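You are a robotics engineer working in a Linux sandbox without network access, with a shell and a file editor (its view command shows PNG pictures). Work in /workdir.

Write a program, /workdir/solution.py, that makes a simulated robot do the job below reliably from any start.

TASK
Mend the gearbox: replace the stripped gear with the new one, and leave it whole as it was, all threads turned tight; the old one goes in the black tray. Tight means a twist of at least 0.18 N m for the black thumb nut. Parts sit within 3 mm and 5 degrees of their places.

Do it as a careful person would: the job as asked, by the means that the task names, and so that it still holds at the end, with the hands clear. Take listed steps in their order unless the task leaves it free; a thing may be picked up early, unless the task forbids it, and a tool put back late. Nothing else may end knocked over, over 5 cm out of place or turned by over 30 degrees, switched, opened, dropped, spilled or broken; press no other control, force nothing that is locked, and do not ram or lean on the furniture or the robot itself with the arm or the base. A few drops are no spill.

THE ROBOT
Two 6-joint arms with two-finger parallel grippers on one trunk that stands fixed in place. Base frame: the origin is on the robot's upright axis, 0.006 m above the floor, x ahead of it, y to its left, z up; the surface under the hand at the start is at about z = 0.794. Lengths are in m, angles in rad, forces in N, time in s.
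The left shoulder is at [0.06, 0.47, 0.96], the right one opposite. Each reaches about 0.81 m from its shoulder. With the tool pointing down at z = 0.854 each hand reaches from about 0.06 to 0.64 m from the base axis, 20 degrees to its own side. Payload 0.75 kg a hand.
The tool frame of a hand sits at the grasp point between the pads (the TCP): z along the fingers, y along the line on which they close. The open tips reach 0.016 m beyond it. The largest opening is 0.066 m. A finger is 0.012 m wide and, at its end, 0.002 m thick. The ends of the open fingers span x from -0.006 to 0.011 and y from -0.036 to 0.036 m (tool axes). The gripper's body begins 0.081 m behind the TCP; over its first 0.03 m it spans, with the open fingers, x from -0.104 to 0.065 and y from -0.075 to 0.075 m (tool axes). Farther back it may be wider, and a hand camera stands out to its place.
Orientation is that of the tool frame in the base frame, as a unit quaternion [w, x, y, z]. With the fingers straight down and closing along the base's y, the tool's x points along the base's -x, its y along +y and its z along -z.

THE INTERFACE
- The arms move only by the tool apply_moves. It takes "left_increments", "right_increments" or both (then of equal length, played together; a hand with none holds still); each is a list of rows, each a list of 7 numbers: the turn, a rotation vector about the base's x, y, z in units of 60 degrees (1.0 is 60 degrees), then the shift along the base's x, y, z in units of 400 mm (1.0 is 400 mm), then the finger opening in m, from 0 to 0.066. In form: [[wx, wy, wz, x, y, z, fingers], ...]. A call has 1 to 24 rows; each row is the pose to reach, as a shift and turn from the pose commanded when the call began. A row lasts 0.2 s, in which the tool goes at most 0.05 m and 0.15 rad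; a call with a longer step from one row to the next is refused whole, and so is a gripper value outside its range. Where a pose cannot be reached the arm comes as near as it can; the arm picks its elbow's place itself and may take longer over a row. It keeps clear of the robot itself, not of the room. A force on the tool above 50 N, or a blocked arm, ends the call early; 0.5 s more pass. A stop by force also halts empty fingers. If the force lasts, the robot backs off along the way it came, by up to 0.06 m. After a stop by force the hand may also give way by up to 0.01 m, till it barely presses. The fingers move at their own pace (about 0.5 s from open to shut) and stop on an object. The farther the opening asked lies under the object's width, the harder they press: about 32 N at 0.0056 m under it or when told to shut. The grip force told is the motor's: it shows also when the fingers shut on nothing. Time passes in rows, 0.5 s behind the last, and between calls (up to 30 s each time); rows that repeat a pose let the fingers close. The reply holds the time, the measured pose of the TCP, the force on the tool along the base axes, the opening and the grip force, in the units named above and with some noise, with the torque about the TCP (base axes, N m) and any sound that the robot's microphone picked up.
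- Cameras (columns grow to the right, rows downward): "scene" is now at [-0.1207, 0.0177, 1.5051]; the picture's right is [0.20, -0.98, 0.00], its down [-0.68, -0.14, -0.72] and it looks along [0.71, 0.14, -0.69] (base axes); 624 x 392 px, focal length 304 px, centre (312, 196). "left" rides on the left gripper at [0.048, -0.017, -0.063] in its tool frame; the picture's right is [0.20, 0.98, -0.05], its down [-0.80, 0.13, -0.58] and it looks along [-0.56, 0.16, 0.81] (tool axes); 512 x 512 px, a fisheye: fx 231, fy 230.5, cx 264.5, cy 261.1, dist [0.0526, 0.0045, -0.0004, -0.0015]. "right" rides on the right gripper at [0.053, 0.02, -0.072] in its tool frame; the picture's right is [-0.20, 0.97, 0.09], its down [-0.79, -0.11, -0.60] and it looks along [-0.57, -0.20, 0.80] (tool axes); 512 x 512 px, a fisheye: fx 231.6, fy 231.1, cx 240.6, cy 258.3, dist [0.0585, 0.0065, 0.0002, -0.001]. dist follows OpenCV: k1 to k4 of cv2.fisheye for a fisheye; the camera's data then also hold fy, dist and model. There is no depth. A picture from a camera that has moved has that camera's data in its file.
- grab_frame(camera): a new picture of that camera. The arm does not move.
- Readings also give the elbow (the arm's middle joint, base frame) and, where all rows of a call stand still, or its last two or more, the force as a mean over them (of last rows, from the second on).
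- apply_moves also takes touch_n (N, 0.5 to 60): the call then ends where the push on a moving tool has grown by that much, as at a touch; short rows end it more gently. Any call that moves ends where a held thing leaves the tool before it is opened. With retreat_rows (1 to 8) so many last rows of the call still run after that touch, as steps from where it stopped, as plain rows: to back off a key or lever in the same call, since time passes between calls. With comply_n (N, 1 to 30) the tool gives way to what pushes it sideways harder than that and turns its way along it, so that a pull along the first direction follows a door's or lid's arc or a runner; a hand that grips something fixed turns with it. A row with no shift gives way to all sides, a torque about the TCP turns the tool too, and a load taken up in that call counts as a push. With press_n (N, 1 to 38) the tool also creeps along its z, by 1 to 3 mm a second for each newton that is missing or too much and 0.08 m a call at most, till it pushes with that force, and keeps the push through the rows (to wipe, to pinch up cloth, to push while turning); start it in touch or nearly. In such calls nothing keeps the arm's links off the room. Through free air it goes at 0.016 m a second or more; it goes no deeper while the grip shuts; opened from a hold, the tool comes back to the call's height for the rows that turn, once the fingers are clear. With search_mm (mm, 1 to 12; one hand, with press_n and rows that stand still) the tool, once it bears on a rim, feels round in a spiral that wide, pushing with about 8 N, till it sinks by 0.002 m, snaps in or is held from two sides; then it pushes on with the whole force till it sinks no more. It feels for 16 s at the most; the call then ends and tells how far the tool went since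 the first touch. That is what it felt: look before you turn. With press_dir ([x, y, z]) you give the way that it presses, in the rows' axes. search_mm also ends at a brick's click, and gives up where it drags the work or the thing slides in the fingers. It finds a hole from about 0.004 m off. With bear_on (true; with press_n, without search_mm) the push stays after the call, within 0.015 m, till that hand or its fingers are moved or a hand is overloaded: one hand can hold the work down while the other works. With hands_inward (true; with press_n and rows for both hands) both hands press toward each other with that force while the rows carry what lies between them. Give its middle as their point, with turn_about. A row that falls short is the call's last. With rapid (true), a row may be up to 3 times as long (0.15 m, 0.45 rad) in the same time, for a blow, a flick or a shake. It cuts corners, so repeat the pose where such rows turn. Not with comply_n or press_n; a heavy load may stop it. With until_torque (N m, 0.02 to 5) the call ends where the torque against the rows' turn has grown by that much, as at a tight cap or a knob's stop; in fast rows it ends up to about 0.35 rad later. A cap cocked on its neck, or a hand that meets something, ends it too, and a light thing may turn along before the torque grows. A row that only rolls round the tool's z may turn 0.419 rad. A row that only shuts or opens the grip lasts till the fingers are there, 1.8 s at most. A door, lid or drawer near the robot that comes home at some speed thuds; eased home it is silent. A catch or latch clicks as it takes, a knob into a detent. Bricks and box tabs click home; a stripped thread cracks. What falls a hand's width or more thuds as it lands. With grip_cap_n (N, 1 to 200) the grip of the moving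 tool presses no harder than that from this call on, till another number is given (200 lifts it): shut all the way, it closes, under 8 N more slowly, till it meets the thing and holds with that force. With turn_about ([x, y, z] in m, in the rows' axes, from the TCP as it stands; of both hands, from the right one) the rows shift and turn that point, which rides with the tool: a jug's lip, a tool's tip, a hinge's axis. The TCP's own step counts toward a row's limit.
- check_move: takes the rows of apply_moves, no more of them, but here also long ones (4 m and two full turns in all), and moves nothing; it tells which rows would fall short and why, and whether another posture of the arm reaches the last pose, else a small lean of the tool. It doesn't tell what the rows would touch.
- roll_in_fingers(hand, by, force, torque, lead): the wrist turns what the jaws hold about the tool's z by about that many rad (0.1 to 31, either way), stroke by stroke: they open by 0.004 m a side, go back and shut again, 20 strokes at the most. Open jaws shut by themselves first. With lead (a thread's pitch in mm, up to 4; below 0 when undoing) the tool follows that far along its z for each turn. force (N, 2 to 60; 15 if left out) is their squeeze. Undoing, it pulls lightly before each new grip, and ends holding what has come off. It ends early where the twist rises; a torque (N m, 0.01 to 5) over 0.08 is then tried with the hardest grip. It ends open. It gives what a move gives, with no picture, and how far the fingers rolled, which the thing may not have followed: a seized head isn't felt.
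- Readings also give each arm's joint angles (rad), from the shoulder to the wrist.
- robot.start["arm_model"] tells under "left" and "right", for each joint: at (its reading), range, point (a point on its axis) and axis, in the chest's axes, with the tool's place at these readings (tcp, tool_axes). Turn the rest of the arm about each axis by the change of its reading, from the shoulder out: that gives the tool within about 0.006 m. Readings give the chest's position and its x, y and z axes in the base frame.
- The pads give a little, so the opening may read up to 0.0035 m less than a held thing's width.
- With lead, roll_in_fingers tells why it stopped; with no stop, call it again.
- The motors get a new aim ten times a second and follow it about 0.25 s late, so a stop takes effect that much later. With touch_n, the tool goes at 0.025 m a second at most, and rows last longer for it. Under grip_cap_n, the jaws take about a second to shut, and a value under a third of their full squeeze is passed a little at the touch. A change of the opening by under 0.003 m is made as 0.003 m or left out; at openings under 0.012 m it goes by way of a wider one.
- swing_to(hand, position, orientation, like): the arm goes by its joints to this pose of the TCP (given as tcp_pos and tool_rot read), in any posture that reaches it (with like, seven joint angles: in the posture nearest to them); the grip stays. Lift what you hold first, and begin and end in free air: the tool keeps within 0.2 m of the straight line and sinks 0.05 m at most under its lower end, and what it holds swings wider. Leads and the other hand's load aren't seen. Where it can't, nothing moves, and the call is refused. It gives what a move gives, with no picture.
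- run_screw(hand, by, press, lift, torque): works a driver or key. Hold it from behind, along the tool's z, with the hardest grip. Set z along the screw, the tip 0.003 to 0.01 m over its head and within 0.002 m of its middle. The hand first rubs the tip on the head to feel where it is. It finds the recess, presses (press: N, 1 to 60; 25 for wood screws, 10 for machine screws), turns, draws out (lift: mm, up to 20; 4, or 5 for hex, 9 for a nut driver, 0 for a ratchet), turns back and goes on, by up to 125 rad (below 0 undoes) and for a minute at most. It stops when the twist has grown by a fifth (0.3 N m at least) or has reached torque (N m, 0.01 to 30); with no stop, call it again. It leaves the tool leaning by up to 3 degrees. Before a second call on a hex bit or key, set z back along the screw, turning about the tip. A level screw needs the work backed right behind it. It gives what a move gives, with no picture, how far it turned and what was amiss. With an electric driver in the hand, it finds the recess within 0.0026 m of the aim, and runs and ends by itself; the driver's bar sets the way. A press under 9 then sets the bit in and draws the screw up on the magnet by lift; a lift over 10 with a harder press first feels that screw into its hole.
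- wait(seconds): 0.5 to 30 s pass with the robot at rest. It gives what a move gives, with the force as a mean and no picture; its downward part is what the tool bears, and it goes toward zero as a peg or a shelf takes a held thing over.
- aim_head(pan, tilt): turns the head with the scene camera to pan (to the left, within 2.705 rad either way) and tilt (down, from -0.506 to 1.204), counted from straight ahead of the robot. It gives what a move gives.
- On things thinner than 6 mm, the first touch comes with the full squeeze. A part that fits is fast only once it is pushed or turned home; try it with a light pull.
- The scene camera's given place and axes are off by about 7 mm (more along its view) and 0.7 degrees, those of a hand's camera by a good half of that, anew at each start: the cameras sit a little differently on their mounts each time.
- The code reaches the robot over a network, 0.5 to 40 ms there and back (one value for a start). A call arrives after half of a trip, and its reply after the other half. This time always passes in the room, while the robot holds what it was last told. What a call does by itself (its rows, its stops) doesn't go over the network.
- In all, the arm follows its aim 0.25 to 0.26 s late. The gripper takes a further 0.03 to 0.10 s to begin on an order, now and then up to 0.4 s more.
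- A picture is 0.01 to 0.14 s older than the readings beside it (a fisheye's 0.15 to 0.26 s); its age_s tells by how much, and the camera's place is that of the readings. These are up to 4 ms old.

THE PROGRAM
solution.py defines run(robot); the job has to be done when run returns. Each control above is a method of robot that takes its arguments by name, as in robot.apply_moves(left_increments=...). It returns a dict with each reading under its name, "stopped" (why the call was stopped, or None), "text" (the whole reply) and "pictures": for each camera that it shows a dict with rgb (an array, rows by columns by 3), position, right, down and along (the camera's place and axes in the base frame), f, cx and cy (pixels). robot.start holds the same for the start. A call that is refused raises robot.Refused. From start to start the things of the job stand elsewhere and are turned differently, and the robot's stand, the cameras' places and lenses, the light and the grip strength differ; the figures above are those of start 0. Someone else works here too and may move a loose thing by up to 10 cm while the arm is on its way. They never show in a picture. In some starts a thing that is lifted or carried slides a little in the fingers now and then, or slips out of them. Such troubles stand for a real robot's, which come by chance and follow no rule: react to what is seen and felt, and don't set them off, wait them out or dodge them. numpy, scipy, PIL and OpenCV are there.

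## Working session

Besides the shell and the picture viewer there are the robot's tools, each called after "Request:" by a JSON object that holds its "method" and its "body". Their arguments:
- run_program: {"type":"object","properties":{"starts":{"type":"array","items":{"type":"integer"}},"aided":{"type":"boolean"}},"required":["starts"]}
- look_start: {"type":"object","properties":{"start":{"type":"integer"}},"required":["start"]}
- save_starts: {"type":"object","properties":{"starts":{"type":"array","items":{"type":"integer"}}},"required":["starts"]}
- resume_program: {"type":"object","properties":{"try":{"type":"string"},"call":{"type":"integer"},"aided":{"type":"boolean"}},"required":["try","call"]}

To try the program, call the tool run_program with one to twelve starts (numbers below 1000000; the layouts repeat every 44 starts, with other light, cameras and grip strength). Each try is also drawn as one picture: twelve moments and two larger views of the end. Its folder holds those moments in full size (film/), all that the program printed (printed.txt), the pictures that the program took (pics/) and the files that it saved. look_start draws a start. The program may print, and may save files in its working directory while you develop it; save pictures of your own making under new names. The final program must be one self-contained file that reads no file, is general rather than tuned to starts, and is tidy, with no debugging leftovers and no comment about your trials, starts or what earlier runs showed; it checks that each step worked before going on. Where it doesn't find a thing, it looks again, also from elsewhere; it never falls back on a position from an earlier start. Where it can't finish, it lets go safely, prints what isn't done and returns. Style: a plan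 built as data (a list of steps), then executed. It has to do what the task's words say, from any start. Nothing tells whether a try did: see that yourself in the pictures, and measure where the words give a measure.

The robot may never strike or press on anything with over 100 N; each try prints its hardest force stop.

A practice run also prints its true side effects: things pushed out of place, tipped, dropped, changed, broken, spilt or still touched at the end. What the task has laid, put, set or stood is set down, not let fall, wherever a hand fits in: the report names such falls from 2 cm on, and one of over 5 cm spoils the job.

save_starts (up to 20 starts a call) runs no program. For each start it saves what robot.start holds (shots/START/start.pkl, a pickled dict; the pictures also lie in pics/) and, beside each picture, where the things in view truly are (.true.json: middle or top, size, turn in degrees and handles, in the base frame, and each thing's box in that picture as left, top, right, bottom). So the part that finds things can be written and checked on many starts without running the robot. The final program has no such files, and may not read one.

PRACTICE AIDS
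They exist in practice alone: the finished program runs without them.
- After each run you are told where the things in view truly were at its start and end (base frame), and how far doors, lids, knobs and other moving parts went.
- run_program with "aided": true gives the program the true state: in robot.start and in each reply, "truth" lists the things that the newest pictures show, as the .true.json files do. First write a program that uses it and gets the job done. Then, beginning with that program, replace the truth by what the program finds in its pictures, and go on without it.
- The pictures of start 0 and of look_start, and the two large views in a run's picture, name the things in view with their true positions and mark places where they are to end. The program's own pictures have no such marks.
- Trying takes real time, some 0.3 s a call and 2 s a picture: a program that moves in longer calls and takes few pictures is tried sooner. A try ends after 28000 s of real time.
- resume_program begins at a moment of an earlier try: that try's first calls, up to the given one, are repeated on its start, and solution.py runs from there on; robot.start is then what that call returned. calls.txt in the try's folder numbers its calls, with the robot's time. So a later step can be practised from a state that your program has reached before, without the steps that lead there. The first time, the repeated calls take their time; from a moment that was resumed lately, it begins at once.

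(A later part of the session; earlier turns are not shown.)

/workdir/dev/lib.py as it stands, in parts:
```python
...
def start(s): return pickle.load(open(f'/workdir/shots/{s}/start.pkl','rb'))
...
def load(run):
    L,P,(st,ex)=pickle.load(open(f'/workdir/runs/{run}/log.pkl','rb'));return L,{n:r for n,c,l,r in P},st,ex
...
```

```bash
cd /workdir && cat src/b_view.py src/c_fit.py dev/exp7.py dev/exp8.py dev/note.py dbg.sh dev/e_rip.py
```

```text
# ---------------------------------------------------------------- pictures

class View:
    """A picture with its lens model and the camera's pose as the robot reads it."""

    def __init__(self, picture):
        self.rgb = cv2.GaussianBlur(picture["rgb"].astype(np.float32), (0, 0), 0.6)
        axes = np.column_stack([picture["right"], picture["down"], picture["along"]])
        self.pose = frame(Rotation.from_matrix(axes).as_matrix(), picture["position"])
        self.focal = np.array([picture["f"], picture.get("fy", picture["f"])])
        self.centre = np.array([picture["cx"], picture["cy"]]) - 0.5
        self.fisheye = picture.get("model") == "fisheye"
        self.dist = np.r_[np.asarray(picture["dist"])[::-1], 1.0] if self.fisheye else None

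    def project(self, points):
        """Pixels of points given in the camera's axes."""
        if not self.fisheye:
            return points[..., :2] / np.maximum(points[..., 2:], 1e-6) * self.focal + self.centre
        side = np.maximum(np.hypot(points[..., 0], points[..., 1]), 1e-12)
        angle = np.minimum(np.arctan2(side, points[..., 2]), 1.6)
        bent = angle * np.polyval(self.dist, angle ** 2)
        return points[..., :2] * (bent / side)[..., None] * self.focal + self.centre

    def rays(self, pixels):
        """Unit rays, in the camera's axes, through pixels."""
        flat = (np.asarray(pixels, float) - self.centre) / self.focal
        bent = np.maximum(norm(flat), 1e-12)
        angle = np.arctan(bent)
        for _ in range(8 if self.fisheye else 0):
            angle = bent / np.polyval(self.dist, np.minimum(angle, 1.4) ** 2)
        return np.concatenate([flat * (np.sin(angle) / bent)[..., None], np.cos(angle)[..., None]], -1)

    def shows(self, pixels, margin=6):
        size = np.array(self.rgb.shape[1::-1])
        inside = np.all((pixels > margin) & (pixels < size - 1 - margin), -1)
        return inside & (norm(pixels - self.centre) < 245 - margin) if self.fisheye else inside

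    def sample(self, pixels, image=None):
        """Colours at a two-dimensional array of pixels."""
        image = self.rgb if image is None else image
        return cv2.remap(image, pixels.astype(np.float32), None, cv2.INTER_LINEAR,
                         borderMode=cv2.BORDER_REPLICATE)


FAINT = ("dark", "toothed", "ivory")  # paints whose edges can be told from others only nearby


def strength(paint, rgb):
    """How strongly colours show a paint: above 0 on it, and about 1 less beside it."""
    r, g, b = np.moveaxis(np.log(rgb + 12.0), -1, 0)
    if paint == "red":
        return 1.6 * (r - g) - 0.65
    if paint == "orange":
        return 0.9 * (r - g) + 0.6 * (r - b) - 0.7
    if paint == "green":
        return 2.5 * (g - np.maximum(r, b)) - 0.25
    if paint == "blue":
        return 2.5 * (b - np.maximum(r, g)) - 0.35
    if paint == "grey":
        return 0.75 - 3 * np.hypot(r - g, b - g)
    light = 2 * np.minimum(b, r) - r if paint == "white" else (r + g + b) / 3
    if paint == "charcoal":
        light = light + 1.5 * np.ptp([r, g, b], axis=0)
    light = light - np.percentile(light, 70)
    return light * {"white": 1, "ivory": 1, "toothed": 1.7}.get(paint, -1)


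class Solid:
    """A convex piece of a model. With a paint its outline is matched; without, it only hides."""

    def __init__(self, corners, paint=None, hides=True):
        corners = np.asarray(corners, float) * MM
        hull = ConvexHull(corners)
        self.paint, self.hides, self.middle = paint, hides, corners.mean(0)
        self.radius = norm(corners - self.middle).max()
        self.planes = np.unique(hull.equations.round(8) + 0.0, axis=0)
        pairs = [(i, j, np.delete(hull.simplices[i], k))
                 for i, row in enumerate(hull.neighbors) for k, j in enumerate(row)
                 if i < j and hull.equations[i, :3] @ hull.equations[j, :3] < 0.9999]
        self.faces = hull.equations[[(i, j) for i, j, _ in pairs]]
        self.ends = corners[[ends for _, _, ends in pairs]]

    def outline(self, eye):
        """Points and directions along the outline as seen from eye."""
        facing = self.faces @ np.r_[eye, 1.0] > 0
        ends = self.ends[facing[:, 0] != facing[:, 1]]
        spans = ends[:, 1] - ends[:, 0]
        counts = np.maximum(np.round(norm(spans) / (0.017 * norm(eye - self.middle))), 1).astype(int)
        edge = np.repeat(np.arange(len(ends)), counts)
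        part = (np.arange(len(edge)) - (np.cumsum(counts) - counts)[edge] + 0.5) / counts[edge]
        return ends[edge, 0] + part[:, None] * spans[edge], unit(spans)[edge]

    def blocks(self, eye, points, beyond=1.0):
        """Which sight lines from eye to the points, stretched by the factor beyond, meet this solid."""
        rays = points - eye
        near = norm(np.cross(unit(rays), self.middle - eye)) < self.radius
        slope = rays[near] @ self.planes[:, :3].T
        cut = -(self.planes @ np.r_[eye, 1.0]) / np.where(abs(slope) < 1e-12, 1e-12, slope)
        enter = np.where(slope < 0, cut, 0).max(1, initial=0)
        leave = np.where(slope >= 0, cut, beyond).min(1, initial=beyond)
        near[near] = leave - enter > 1e-3
        return near


def box(x0, x1, y0, y1, z0, z1, paint=None):
    return Solid([(x, y, z) for x in (x0, x1) for y in (y0, y1) for z in (z0, z1)], paint)


def disc(x, y, radius, z0, z1, paint=None, hides=True):
    count = int(np.clip(3 * radius, 12, 44))
    radius *= 2 / (1 + np.cos(np.pi / count))
    return Solid([(x + radius * np.cos(a), y + radius * np.sin(a), z)
                  for a in np.arange(count) * 2 * np.pi / count for z in (z0, z1)], paint, hides)


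def scaled(pose, size):
    return pose @ np.diag([size, size, size, 1.0])


def hidden(things, points, paint=None):
    """Which points (camera axes) lie behind the things, or with a paint: in line with that paint."""
    mask = np.zeros(len(points), bool)
    for solids, pose in things:
        back = np.linalg.inv(pose)
        local = apply(back, points)
        for solid in solids:
            if solid.hides and paint in (None, solid.paint):
                mask |= solid.blocks(back[:3, 3], local, 1.0 if paint is None else 3.0)
    return mask


def wrong_colour(view, things):
    """Whether a picture has, where the first of the things is, colours that its paints cannot give."""
    (solids, pose), usual = things[0], np.log(np.percentile(view.rgb[100:400:8, 100:400:8, 0], 70) + 12.0)
    for paint in {solid.paint for solid in solids if solid.hides}:
        inner = [0.4 * s.middle + 0.6 * s.ends[:, 0] for s in solids if s.hides and s.paint == paint]
        points = apply(pose, np.vstack(inner))
        pixels = view.project(points)
        r, g, b = np.log(view.sample(pixels[None])[0] + 12.0).T
        right = {"red": r - g > 0.45, "orange": r - g > 0.2, "green": g - r > 0.14, "black": r < usual - 0.35,
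                 "ivory": (abs(r - g - 0.1) < 0.26) & (b - g < 0.2)}.get(paint, True)
        if np.mean(right | ~view.shows(pixels) | hidden(things[1:], points)) < (0.1 if paint == "black" else 0.6):
            return True
    return False


def match_outline(view, things, index, reach):
    """Pairs the visible outline points of one thing with the picture's edges within reach pixels.

    Returns the model points, the edge pixels, the outward normals, the edges' clearness and their weights.
    """
    solids, pose = things[index]
    eye = np.linalg.inv(pose)[:3, 3]
    found = [(np.zeros((0, 3)), np.zeros((0, 2)), np.zeros((0, 2)), np.zeros(0), np.zeros(0))]
    for paint, body in sorted({(s.paint, s.hides) for s in solids if s.paint}):
        if paint in FAINT and reach > 8:
            continue
        lines = [(*s.outline(eye), s.middle) for s in solids if (s.paint, s.hides) == (paint, body)]
        points = np.vstack([line[0] for line in lines])
        seen = apply(pose, points)
        along = np.vstack([line[1] for line in lines]) @ pose[:3, :3].T
        outward = np.vstack([line[0] - line[2] for line in lines]) @ pose[:3, :3].T
        across = unit(np.cross(along, seen))
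        across *= (np.sign((across * outward).sum(1)) * norm(seen) / view.focal[0])[:, None]
        keep = view.shows(view.project(seen)) & ~hidden(things, 0.995 * seen + 0.3 * across)
        if body:
            others = things[:index] + things[index + 1:]
            keep &= ~hidden(things, seen + 2.5 * across, paint)
            keep &= ~hidden(others, 0.97 * seen + 2.5 * across) & ~hidden(others, 0.97 * seen - 2.5 * across)
        if not keep.any():
            continue
        points, seen, along, across = points[keep], seen[keep], along[keep], across[keep]
        pixels = view.project(seen)
        tangent = unit(view.project(seen + 1e-4 * along) - pixels)
        normal = tangent[:, ::-1] * [1, -1]
        normal *= np.sign((normal * (view.project(seen + across) - pixels)).sum(1))[:, None]
        offset, clear = find_edges(view, pixels, normal, tangent, paint, reach)
        weight = np.full(len(points), 4 if paint == "hole" else 1)
        found.append((points, pixels + offset[:, None] * normal, normal, clear, weight))
    return [np.concatenate(column) for column in zip(*found)]


def find_edges(view, pixels, normal, tangent, paint, reach):
    """Where the paint ends along each normal, in pixels, and how clear that edge is."""
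    steps = np.arange(-reach - 4.0, reach + 4.01, 0.5)
    line = pixels[:, None] + steps[None, :, None] * normal[:, None]
    along, merge = (3, np.min) if paint == "toothed" else (1, np.mean)
    colours = merge([view.sample(line + side * tangent[:, None]) for side in range(-along, along + 1)], 0)
    value = np.log(colours + 12.0) if paint == "ivory" else strength(paint, colours)
    drop = np.roll(value, 3, 1) - np.roll(value, -3, 1)
    if paint == "ivory":  # it may be lighter or darker than what is behind it
        drop = norm(drop) * (np.roll(strength("grey", colours), 8, 1) > -0.7)
    change = np.roll(colours, 1, 1) - np.roll(colours, -1, 1)
    score = np.minimum(drop, 0.5 + 0.3 * drop) * (1 - 0.5 * (steps / (reach + 0.5)) ** 2)
    best = np.where(abs(steps) <= reach, score, -9).argmax(1)
    rows = np.arange(len(pixels))
    slope = (change * unit(colours[rows, best - 4] - colours[rows, best + 4])[:, None]).sum(2)
    offset = steps[best]
    for _ in range(3):
        mass = np.maximum(slope[:, 1:-1], 0) ** 2 * np.exp(-0.5 * ((steps[1:-1] - offset[:, None]) / 1.2) ** 2)
        offset = (mass @ steps[1:-1] + 1e-9 * offset) / (mass.sum(1) + 1e-9)
    return offset, np.clip((drop[rows, best] - 0.08) / 0.25, 0, 1)


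class Fit:
    """Finds the numbers x for which the models of scene(x) lie on the edges in their pictures.

    scene(x) gives (view, things, count) for each picture: things are (solids, pose in the camera's
    axes), and the first count of them are matched. spread is how far x is expected to be from zero.
    """

    def __init__(self, scene, spread, reaches=(10, 6, 3, 2), start=None):
        spread = np.asarray(spread, float)
        self.scene, self.x = scene, np.zeros(len(spread)) if start is None else np.array(start, float)
        for reach in reaches:
            self.matches = [[match_outline(view, things, i, reach) for i in range(count)]
                            for view, things, count in scene(self.x)]
            clear, weight = np.hstack([match[3:] for row in self.matches for match in row])
            misses = self.misses(self.x)
            slopes = np.column_stack([(self.misses(self.x + 1e-3 * step) - misses) / 1e-3
                                      for step in np.diag(spread)])
            step = np.zeros(len(spread))
            for soft in (reach, 0.5 * reach, 0.3 * reach, 0.25 * reach, 0.25 * reach):
                trust = clear * weight / (1 + ((misses + slopes @ step) / soft) ** 2) / EDGE_NOISE ** 2
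                normal = slopes.T @ (slopes * trust[:, None]) + np.eye(len(spread))
                step = -np.linalg.solve(normal, slopes.T @ (trust * misses) + self.x / spread)
            self.x = self.x + step * spread
        self.covariance = np.linalg.inv(normal) * np.outer(spread, spread)
        good = (abs(self.misses(self.x)) < 1.2) & (clear > 0.2)
        self.count, self.share = len(good), weight[good].sum() / max(weight.sum(), 20)

    def misses(self, x):
        return np.concatenate([((view.project(apply(pose, points)) - edges) * normals).sum(1)
                               for (view, things, _), row in zip(self.scene(x), self.matches)
                               for (_, pose), (points, edges, normals, *_) in zip(things, row)])



def top_view(view, camera, centre, half, cell):
    """Points of a level grid round centre, the colours that the picture has there, and which it shows."""
    steps = np.arange(-round(half / cell), round(half / cell) + 1) * cell
    points = centre + np.stack(np.meshgrid(steps, steps, 0.0, indexing="ij"), -1)[:, :, 0]
    pixels = view.project(apply(inv(camera), points))
    return points, view.sample(pixels), view.shows(pixels)


def outside(points, half):
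    """How far points lie outside an oblong, or outside a circle if its halves are equal."""
    if half[0] == half[1]:
        return norm(points[..., :2]) - half[0]
    over = abs(points[..., :2]) - half
    return norm(np.maximum(over, 0)) + np.minimum(over.max(-1), 0)


def rim(half):
    """Points round an oblong, or round a circle if its halves are equal."""
    points = np.array([(x, y, 0) for x in np.linspace(-1, 1, 7) for y in (-1, 0, 1) if y or abs(x) == 1])
    return unit(points) * half[0] if half[0] == half[1] else points * np.r_[half, 0]


def likely_poses(view, camera, patches, centre, radius, size=1.0, screens=(), least=0.3):
    """Upright poses round centre, best first, at which a thing's patches of paint stand out.

    A patch is (paint, middle, halves), in mm. The screens are things that block the view.
    """
    span = max(np.hypot(*middle[:2]) + np.hypot(*halves) for _, middle, halves in patches) * size
    cell = np.clip(span / 20, 1, 4)
    steps = np.arange(-round(1.4 * span / cell), round(1.4 * span / cell) + 1) * cell / size
    window = np.stack(np.meshgrid(steps, steps, 0.0, indexing="ij"), -1)[:, :, 0]
    yaws = np.arange(1 if all(halves[0] == halves[1] for *_, halves in patches) else 48) * np.pi / 24
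    scores, layers = 0, []
    for paint, middle, halves in patches:
        points, rgb, seen = top_view(view, camera, centre + UP * middle[2] * MM * size, radius + span * MM, cell * MM)
        seen[seen] = ~hidden(screens, apply(inv(camera), points[seen]))
        if not seen.any():
            return []
        value = np.full(seen.shape, np.nan, np.float32)
        value[seen] = np.clip(strength(paint, rgb[seen]), {"white": -0.5, "ivory": -0.5, "hole": -2}.get(paint, 0), 1.2)
        wall = 10 * (paint == "charcoal")  # a tray's wall shows beside it
        distances = [outside(window @ rot(UP * yaw) - middle, halves) for yaw in yaws]
        masks = [(d < 0, (d > wall) & (d < wall + min(12, 1.2 * min(halves)))) for d in distances]
        contrast = [cv2.filter2D(np.nan_to_num(value), -1, inner / inner.sum() - ring / ring.sum())
                    for inner, ring in masks]
        if paint == "hole":
            ring = (masks[0][1] & (distances[0] > 1)).astype(np.uint8)
            contrast = [4 * (np.nan_to_num(value, nan=-2) - cv2.dilate(np.nan_to_num(value, nan=2), ring))]
        scores = scores + np.sqrt(np.maximum(contrast, 0)) * (norm((points - centre)[..., :2]) < radius)
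        layers.append((np.pad(value, len(steps) // 2, constant_values=np.nan), masks))
    ranked = []
    for _ in range(10):
        turn, row, column = np.unravel_index(scores.argmax(), scores.shape)
        merit = scores.max()
        for value, masks in layers:
            inner, ring = (value[row:row + len(steps), column:column + len(steps)][mask] for mask in masks[turn])
            if min(np.isfinite(inner).mean(), np.isfinite(ring).mean()) > 0.4:
                merit += np.sqrt(max(np.nanpercentile(inner, 30) - np.nanpercentile(ring, 75), 0))
        ranked.append((merit, level((*points[row, column, :2], centre[2]), yaws[turn])))
        scores[:, norm(points - points[row, column]) < 0.7 * span * MM] = 0
    note("merits", np.array([100 * merit for merit, _ in ranked[:4]]))
    return [pose for merit, pose in sorted(ranked, key=lambda pair: -pair[0]) if merit > least]




def run(robot):
    robot=Spy(robot)
    job,i=restore(robot) if robot.start['t']>0 else (Job(robot),0)
    _JOB[0]=job
    for i in range(i,len(PLAN)):
        try:perform(job,PLAN[i])
        except Failure as e:
            print('FAILED',i,e);job.let_go();job.withdraw();return
        save(job,i+1)
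    print('DONE')


def true_of(part):
    pos=part.local[:3,3]
    key={'cover':'cover','rod':'pusher rod','green gear':'green','new gear':'new','stripped gear':'stripped'}.get(part.name,'nut')
    c=[t for n,t in _T.items() if key in n]
    return min(c,key=lambda t:norm(t['centre']-pos))
def run(robot):
    robot=Spy(robot);job,i=restore(robot);_JOB[0]=job;w=job.world;pl=job.planner
    note('NAMES',[t['name'] for t in robot.grab_frame(camera='scene')['truth']])
    for part,where in [(w.nuts[0],'ttt'),(w.nuts[1],'ttt'),(w.rod,'ttb'),(w.new,'ttt'),(w.green,'ttb'),(w.cover,'b')]:
        for j,mode in enumerate(where):
            try:
                home=part.local[:3,3].copy()
                choice=pl.choose(part,pl.seat(part));arm=choice.arm;job.pick(part,choice);job.rise(arm)
                if mode=='b':
                    job.travel(arm,job.raised(shifted(job.stand(arm,part,pl.seat(part)),(-.012,.02,0))@inv(part.local)));way=np.zeros(3)
                else:
                    tgt=job.stand(arm,part,pl.aside(part))[:3,3];way=unit((w.box[:3,3]-tgt)*[1,1,0])*.05*(j!=0)
                    job.travel(arm,job.raised(shifted(arm.pose,(tgt-w.pose(part)[:3,3])*[1,1,0]-way)))
                def hook(a):
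                    for row in a[arm.side+'_increments'][2:]:row[6]=pl.opening(part)
                Spy.hook=hook;w.assign(part,None);part.local=shifted(part.local,way)
                try:arm.go(*[shifted(arm.pose,way*k/2) for k in(1,2,3,4)])
                except Mishap:pass
                Spy.hook=None;arm.grip(WIDE);part.local[2,3]=w.table
                for turn in(0,2.1):job.view(part.local[:3,3],.19,turn,arm=arm)
                t=true_of(part);note('DROP',part.name,mode,j,t['name'],t['centre'],t['foot_top_z'],t['tilt'],'moved',(t['centre']-part.local[:3,3])*1000)
                part.local=level((*t['centre'][:2],w.table),yaw_of(part.local))
                for turn in(2.1,0):s=job.view(np.array(t['centre']),.12,turn,arm=arm)
                if t['tilt']>10 or mode=='b' or not job.spot(*s,part):break
            except Mishap as e:
                note('MISHAP',e);Spy.hook=None;job.let_go();break
import pickle,os,time as _time
np.set_printoptions(precision=1,suppress=True,linewidth=200)
_LOG=[];_T={};_TN=[None]
_NAMES={'cover':'red gearbox cover','rod':'orange pusher rod','white tray':'white spares tray'}
def note(*a,fit=None,truth=None):
    a=[round(float(x),4 if abs(x)<.1 else 2) if isinstance(x,(float,np.floating)) else x for x in a]
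    if fit is not None:
        view,things,_=fit.scene(fit.x)[0];pts=[]
        for (s,pose),(P,E,N,W,_) in zip(things,fit.matches[0]):
            p=view.project(apply(pose,P));pts.append(np.c_[p,(abs(((p-E)*N).sum(1))<1.2)&(W>.2)])
        with open('fits.pkl','ab') as f: pickle.dump((Spy.n,a[:2],np.vstack(pts).astype('f4'),[t[1] for t in things]),f)
    if truth is not None and _TN[0]:
        for t in _TN[0]:
            if t['name']=='gearbox' and 'centre' in t: a+=['TRUE box',t['centre'],t['yaw'],t['tilt'],'err',(truth.state[:2]-t['centre'][:2])*1000,round((truth.table-t['foot_top_z'][0])*1000,1),round(np.degrees(wrap(truth.state[3]))-t['yaw'],1),round(truth.size,3)]
    with open('log.txt','a') as f: print(f'[{Spy.n}]',*a,file=f)
def tr(*names):
    note('TRUTH',[(t['name'],t['centre'],t['foot_top_z'],t['yaw'],t['tilt']) for t in _TN[0] or [] if 'centre' in t and any(n in t['name'] for n in names)])
class Spy:
    n=0;hook=None
    def __init__(s,r): s.r=r;s.start=r.start;s.Refused=r.Refused;s.last=r.start;s.see(r.start)
    def see(s,r):
        _TN[0]=r.get('truth');_T.update({t['name']:t for t in r.get('truth') or [] if 'centre' in t})
    def __getattr__(s,k):
        def f(**a):
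            if k=='apply_moves' and Spy.hook: Spy.hook(a)
            r=getattr(s.r,k)(**a);Spy.n+=1
            if k=='grab_frame': s.see(r);dump_state(Spy.n,a['camera'])
            else:
                s.last=r
                ex=[l for l in r['text'].split('\n') if not l.startswith(('t:','left_','right_','chest','head ','left joints allow','right joints allow','stops so far','hardest press','stopped in row'))]
                if ex or r['stopped']: note('REPLY',k,r['stopped'],ex)
            with open('calls.pkl','ab') as fh: pickle.dump((Spy.n,k,a,{x:y for x,y in r.items() if x!='pictures'}),fh)
            return r
        return f
_ARM=('aim','sag','band','jaws','resting','bracket','told','angles','opening','jacobian','flicked')
def save(job,i):
    w=job.world
    for a in w.arms:a.take(job.robot.wait(seconds=.5)) if a is w.arms[0] else a.take(w.arms[0].reply)
    def h(p): return None if p.holder is None else 'w' if p.holder is w else w.arms.index(p.holder)
    d=dict(i=i,n=Spy.n,start=job.robot.start,state=w.state.copy(),cov=w.covariance,arms=[{k:getattr(a,k) for k in _ARM} for a in w.arms],
        parts=[(h(p),p.local,p.seat) for p in w.parts+w.trays],bench=job.planner.bench.__dict__ if job.planner else None,T=_T,
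        job={k:v for k,v in job.__dict__.items() if isinstance(v,(np.ndarray,float,int,bool))},booked=[p.booked for p in w.parts])
    pickle.dump(d,open(f'ck{i}.pkl','wb'));note('CHECKPOINT',i,'call',Spy.n,'t',w.arms[0].reply['t'],'cpu',round(_time.process_time()))
def restore(robot):
    """the checkpoint whose time is that of robot.start, from the run named in /workdir/dev/resume.txt"""
    run,i=open('/workdir/dev/resume.txt').read().split();d=pickle.load(open(f'/workdir/runs/{run}/ck{i}.pkl','rb'))
    now=robot.start;robot.start=d['start'];job=Job(robot);w=job.world;Spy.n=d['n'];_T.update(d['T'])
    w.state[:]=d['state'];w.covariance=d['cov'];job.__dict__.update(d['job'])
    for a,v in zip(w.arms,d['arms']):a.__dict__.update(v);a.take(now)
    for p,(h,l,s) in zip(w.parts+w.trays,d['parts']):p.holder=None if h is None else w if h=='w' else w.arms[h];p.local=l;p.seat=s
    for p,b in zip(w.parts,d.get('booked',[])):p.booked=b
    b=Bench.__new__(Bench);b.__dict__.update(d['bench']);b.from_bulk=b.depth(b.from_clutter>-b.BULKY)-b.BULKY;job.planner=Planner(w,b)
    return job,d['i']
_JOB=[None]
def dump_state(n,camera):
    job=_JOB[0]
    if job is None: return
    w=job.world
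    def h(p): return None if p.holder is None else 'w' if p.holder is w else w.arms.index(p.holder)
    import traceback
    d=dict(n=n,camera=camera,state=w.state.copy(),cov=w.covariance,arms=[{k:getattr(a,k) for k in _ARM} for a in w.arms],parts=[(h(p),p.local,p.seat) for p in w.parts+w.trays],booked=[p.booked for p in w.parts],
        stack=[f.name for f in traceback.extract_stack()][:-2])
    with open('states.pkl','ab') as f: pickle.dump(d,f)
#!/bin/bash
cd /workdir; ./build.sh src/z_plan.py dev/note.py dev/exp7.py "$@"; python3 -m pyflakes solution.py 2>/dev/null | grep -v redefinition
from off import *
from multiprocessing import Pool
def strip(w,arm,shot,line):
    x=np.arange(-43,-13,.4);eye=inv(arm.pose_at(shot.angles)@arm.mount)
    P=np.array([np.column_stack([x,0*x+y,0*x+z]) for y,z in line])*MM*w.size
    return x,np.log(shot.view.sample(shot.view.project(apply(eye@w.rod.local,P)))+12.)
def rip(x,L):
    L=L[...,:2].mean(2);L=L-ndimage.gaussian_filter1d(L,5,axis=1)
    waves=np.exp(2j*np.pi*x/np.linspace(2.2,2.7,8)[:,None])*np.hanning(len(x))
    return abs(waves@L.T).max(0)/np.hanning(len(x)).sum()*2000
LINE=[(y,10) for y in np.arange(-14,14.1,1)]
def one(run):
    out=[];k=0
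    for n,job,arm,shot,T,st in situations(run,want=lambda j,a,s:a and j.world.rod.holder is None and ('rolled' in s or run[2]=='9' and 'grasp' in s and norm((j.world.rod.local-a.pose)[:3,3])<.05)):
        w=job.world;lib.note=lambda *a,**k:0;k+=1
        if k>14:break
        s=job.refine(arm,shot,w.rod,LYING);x,L=strip(w,arm,shot,LINE);r=rip(x,L);e=apply(inv(w.rod.local),(arm.pose@arm.mount)[:3,3])*1000
        out.append((f"{run[9:]}:{n} {'R' if 'rolled' in st else 'g'} eye {e.round().astype(int)} "+' '.join(f'{v:2.0f}' if v<99 else '99' for v in r[::2]),cv2.resize(np.clip(np.exp(L)-12,0,255).astype('u1'),(200,160))))
    return out
if __name__=='__main__':
    R=sum(Pool(2).map(one,sys.argv[1:] or ['029_start158','029_start156','029_start150','029_start151','029_start152'],1),[]);print('\n'.join(r[0] for r in R));mont([r[1] for r in R],8,labels=[r[0][:11] for r in R])
```

```bash
cd /workdir && cat dev/ed.py dev/g.sh dev/ev.sh dev/e_roll.py; ls runs | tail -30; cp -r src src_bak10
```

```text
import os
def _p(p): return '/workdir/'+p if os.path.exists('/workdir/'+p) else '/workdir/src/'+p+'.py'*('.' not in p)
def edit(p,*pairs):
    if isinstance(pairs[0],str): pairs=list(zip(pairs[::2],pairs[1::2]))
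    p=_p(p);s=open(p).read()
    for a,b in pairs:
        assert a in s,(p,a)
        s=s.replace(a,b)
    open(p,'w').write(s)
def between(p,a,b,new):
    p=_p(p);s=open(p).read();i=s.index(a);j=s.index(b,i+1) if b else len(s)
    open(p,'w').write(s[:i]+new+s[j:])
#!/bin/bash
# g.sh run 'pattern' [width]
grep -E "^\[[0-9]+\] ($2)" /workdir/runs/$1/log.txt | sed 's/TRUE box//; s/  */ /g; s/\[ /[/g' | cut -c1-${3:-120}
#!/bin/bash
# ev.sh RUN a b [exclude]: log lines between calls
awk -v a=$2 -v b=$3 '{n=substr($1,2)+0; if(n>=a&&n<=b)print}' /workdir/runs/$1/log.txt | grep -vE "^\[[0-9]+\] (${4:-go|trim|reach|land|part|box}) " | sed 's/TRUE box//; s/  */ /g; s/\[ /[/g' | cut -c1-140
from lib import *
np.set_printoptions(precision=1)
for run in sorted(sum([glob.glob('/workdir/runs/'+p) for p in sys.argv[1:]],[])):
    last=None;D={'left':[],'right':[]};held={}
    for n,k,ar,r in stream(run+'/calls.pkl'):
        if k=='grab_frame':continue
        for side in D:
            rows=ar.get(side+'_increments')
            if rows and last and 10<len(rows)<17 and .035<rows[-1][6]<.05 and abs(r[side+'_joint angles'][6]-last[side+'_joint angles'][6])>4 and norm(np.array(rows[-1][3:5]))<.02 and side in held:
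                D[side].append(np.r_[np.array(r[side+'_tcp_pos'])-held[side],last[side+'_tcp_pos'][2]-held[side][2]]*1000)
            if .02<r[side+'_opening']<.028:held[side]=np.array(r[side+'_tcp_pos'])
        last=r
    for side,d in D.items():
        if d:d=np.array(d);print(run[-3:],side[0],len(d),'z',np.percentile(d[:,2],[0,50,100]),'before',np.percentile(d[:,3],[0,50]),'xy',np.percentile(norm(d[:,:2]),[50,100]))
022_start6
022_start7
023_start133
023_start134
023_start135
023_start136
023_start137
023_start138
023_start140
023_start154
024_start140
025_start141
025_start142
025_start143
025_start145
025_start146
025_start147
025_start148
025_start149
026_start142
027_start142
028_start142
029_start150
029_start151
029_start152
029_start155
029_start156
029_start157
029_start158
029_start159
```

```bash
cd /workdir/dev && export OMP_NUM_THREADS=1 && timeout 500 python3 e_rip.py 029_start158 029_start150 2>&1 | tail -24
```

```text
158:537 g eye [-20  19 107]  2  4  2  2  4  1  2  1  1  3 99  7  6  4  2
158:542 g eye [ 7 46 99]  1  4  6  2  5  2  5  7  6 10 33 13  8  6  4
158:572 R eye [-38  46 142]  1  2  2  2  2  1  2  2  2  4 48 10  6  2  1
158:577 R eye [-60 -39 143]  2  2  1  6  3  3  3  2  2  2  8  3  4  2  3
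158:586 g eye [-20  19 105]  5  6  2  4  7  5  5  5  3  4 78  8  5  7  5
158:625 R eye [ -9  39 143]  2  1  2  5  4  7  8  9  9 10 12  8  6  6  3
158:631 R eye [-55 -42 142]  4  6  4  2  9  5 10  9 11  9  7  4  4  2  3
158:641 g eye [-20  18 108]  4  6  7 10  6  8 21 22 26 17  4 12 13  7  5
158:680 R eye [ -9  40 141]  5  4  4  3  1  5 10  9 10 11 12  9  5  4  4
158:685 R eye [-64 -35 143]  5  5  4  4  4  9 10 11 13  8  4  5  4  5  3
158:697 g eye [-20  17 103]  8 10  6  9  8 11 27 29 36 31 10 13 10 17  5
158:832 R eye [ -5  42 138]  1  2  2  2  2  6 13 14 16 16  6  3  6  3  2
158:837 R eye [-62 -32 143]  1  3  1  3  3  3  4  4  3  4  4  1  2  2  2
158:846 g eye [-20  19 105]  2  2  2  2  6 28 55 61 62 51  4 18 23  3  3
150:521 g eye [ 90 -13 100]  1  0  0  1  1  0  0  1  1  6  0  1  1  0  0
```

```bash
cd /workdir/dev && for r in ../runs/02[359]_*; do grep -B9 -E "^\[[0-9]+\] blocked" $r/log.txt | grep -E "reach|blocked" | sed 's/  */ /g; s/\[ /[/g' | cut -c1-90 | sed "s/^/${r: -3} /"; done | head -70; python3 -c "
import pickle,glob
s=pickle.load(open(sorted(glob.glob('/workdir/shots/*/start.pkl'))[0],'rb'))
for h in ('left','right'):print(s['arm_model'][h]['range'])"
```

```text
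135 [933] reach [1.8 -2.6 4.1 -18.7 -22.4 -0.9] [-0.7 7.3 9. -2.4 -4. -2.7]
135 [934] reach [0. -1. 5.4 -11.9 -7.6 1.3] [2.5 -22. 9. -0.1 -4. 0.6]
135 [935] reach [-0.1 -1.1 5.4 -7. -5.4 -6.4] [2.5 -22. 6.8 4. -1.2 -4. ]
135 [936] blocked
138 [576] reach [-0.9 1.1 -7.2 4. 9. -1.5] [-2.5 22. 9. -4. -4. -4. ]
138 [577] reach [-1. 1.1 -7.1 4.5 11.1 -1.7] [-2.5 22. 7.5 -4. -4. -4. ]
138 [578] reach [-1.1 1.1 -7.1 4.5 11.4 -1.7] [-2.5 22. -1.6 -4. -4. -4. ]
138 [579] blocked
151 [925] reach [-2.9 1.1 1.2 22.2 1.5 0.8] [-1.7 1.4 9. 4. -4. -4. ]
151 [926] reach [-0.3 -0.5 5.3 14.5 -5.1 2.5] [-1.3 -22. 9. 4. -4. -4. ]
151 [927] reach [0.1 -0.2 5.5 12.3 -3.7 2.3] [-2.5 -22. 9. 4. -4. -4. ]
151 [928] reach [1.4 0.4 5.3 5. -5.7 -2.9] [-2.5 -22. 2.5 2.3 1.3 -1.9]
151 [929] blocked
152 [524] reach [-1. -2.3 -7.9 -31.7 2.4 -6. ] [2.5 2.5 4.2 -4. 4. 4. ]
152 [525] reach [-2. -1.7 -7.8 -13. 5.5 -4.6] [5.6 39.2 -3.2 -10.5 -5.1 16.5]
152 [526] blocked
155 [962] reach [0.9 1.2 5.9 17.3 -6.9 -2.7] [-2.5 8.2 -3.5 4. -4. 4. ]
155 [963] reach [0.7 1.3 6.2 18.3 -11. 3.2] [-2.5 -22. 9. 4. -4. 0.1]
155 [964] reach [0.3 1.3 6.1 11.5 -10.9 3.5] [-1. -22. 9. 2.5 -4. -4. ]
155 [965] blocked
156 [457] reach [-6. 1.1 -6.2 -11. 16.4 6.9] [2.5 -16.9 9. -4. -4. -3.6]
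156 [458] reach [-3.2 1.7 -6. -18.4 16.1 5.7] [10.2 41.7 -7.8 -8.4 7.3 14.6]
156 [459] blocked
156 [507] reach [-1.2 0.7 -2.8 -3.4 7.3 -0.7] [4.7 30.2 6.4 -1.5 -1.8 5.4]
156 [508] reach [-1.1 -0.2 -3.1 -4.4 4.8 2.2] [2.5 22. -5.9 3.5 1.9 3.4]
156 [509] reach [-1.2 -0.6 -2.8 -6.7 5.1 3.5] [4.1 28.1 1.5 0.1 -0.4 1.6]
156 [510] blocked
158 [1371] reach [0.5 2.2 2.1 0.6 0.5 0.9] [2.5 22. -6. -3.1 4. 3.3]
158 [1372] reach [0.4 2. 2.1 6.8 -5.7 3.3] [2.5 18.5 -9. 0.4 -0.5 1.9]
158 [1373] reach [1.7 -2.2 1.6 -2.7 -5.6 -1.7] [-0.5 -22. -5.2 -2.4 -4. -2. ]
158 [1374] blocked
159 [590] reach [-0.7 -0.1 0.3 0.5 -1.4 0.7] [2.5 -22. -3.4 -3.2 0.8 1.7]
159 [593] reach [-1.3 -2.1 -9.1 -18.4 8.3 -7.3] [4.4 32.1 13.5 -7. -6.8 10.5]
159 [594] blocked
[[-3.05433, 3.05433], [-1.81514, 1.22173], [0.0, 0.0], [0.03491, 3.10669], [-3.05433, 3.05433], [-1.8326, 2.19911], [-3.05433, 3.05433]]
[[-3.05433, 3.05433], [-1.81514, 1.22173], [0.0, 0.0], [0.03491, 3.10669], [-3.05433, 3.05433], [-1.8326, 2.19911], [-3.05433, 3.05433]]
```

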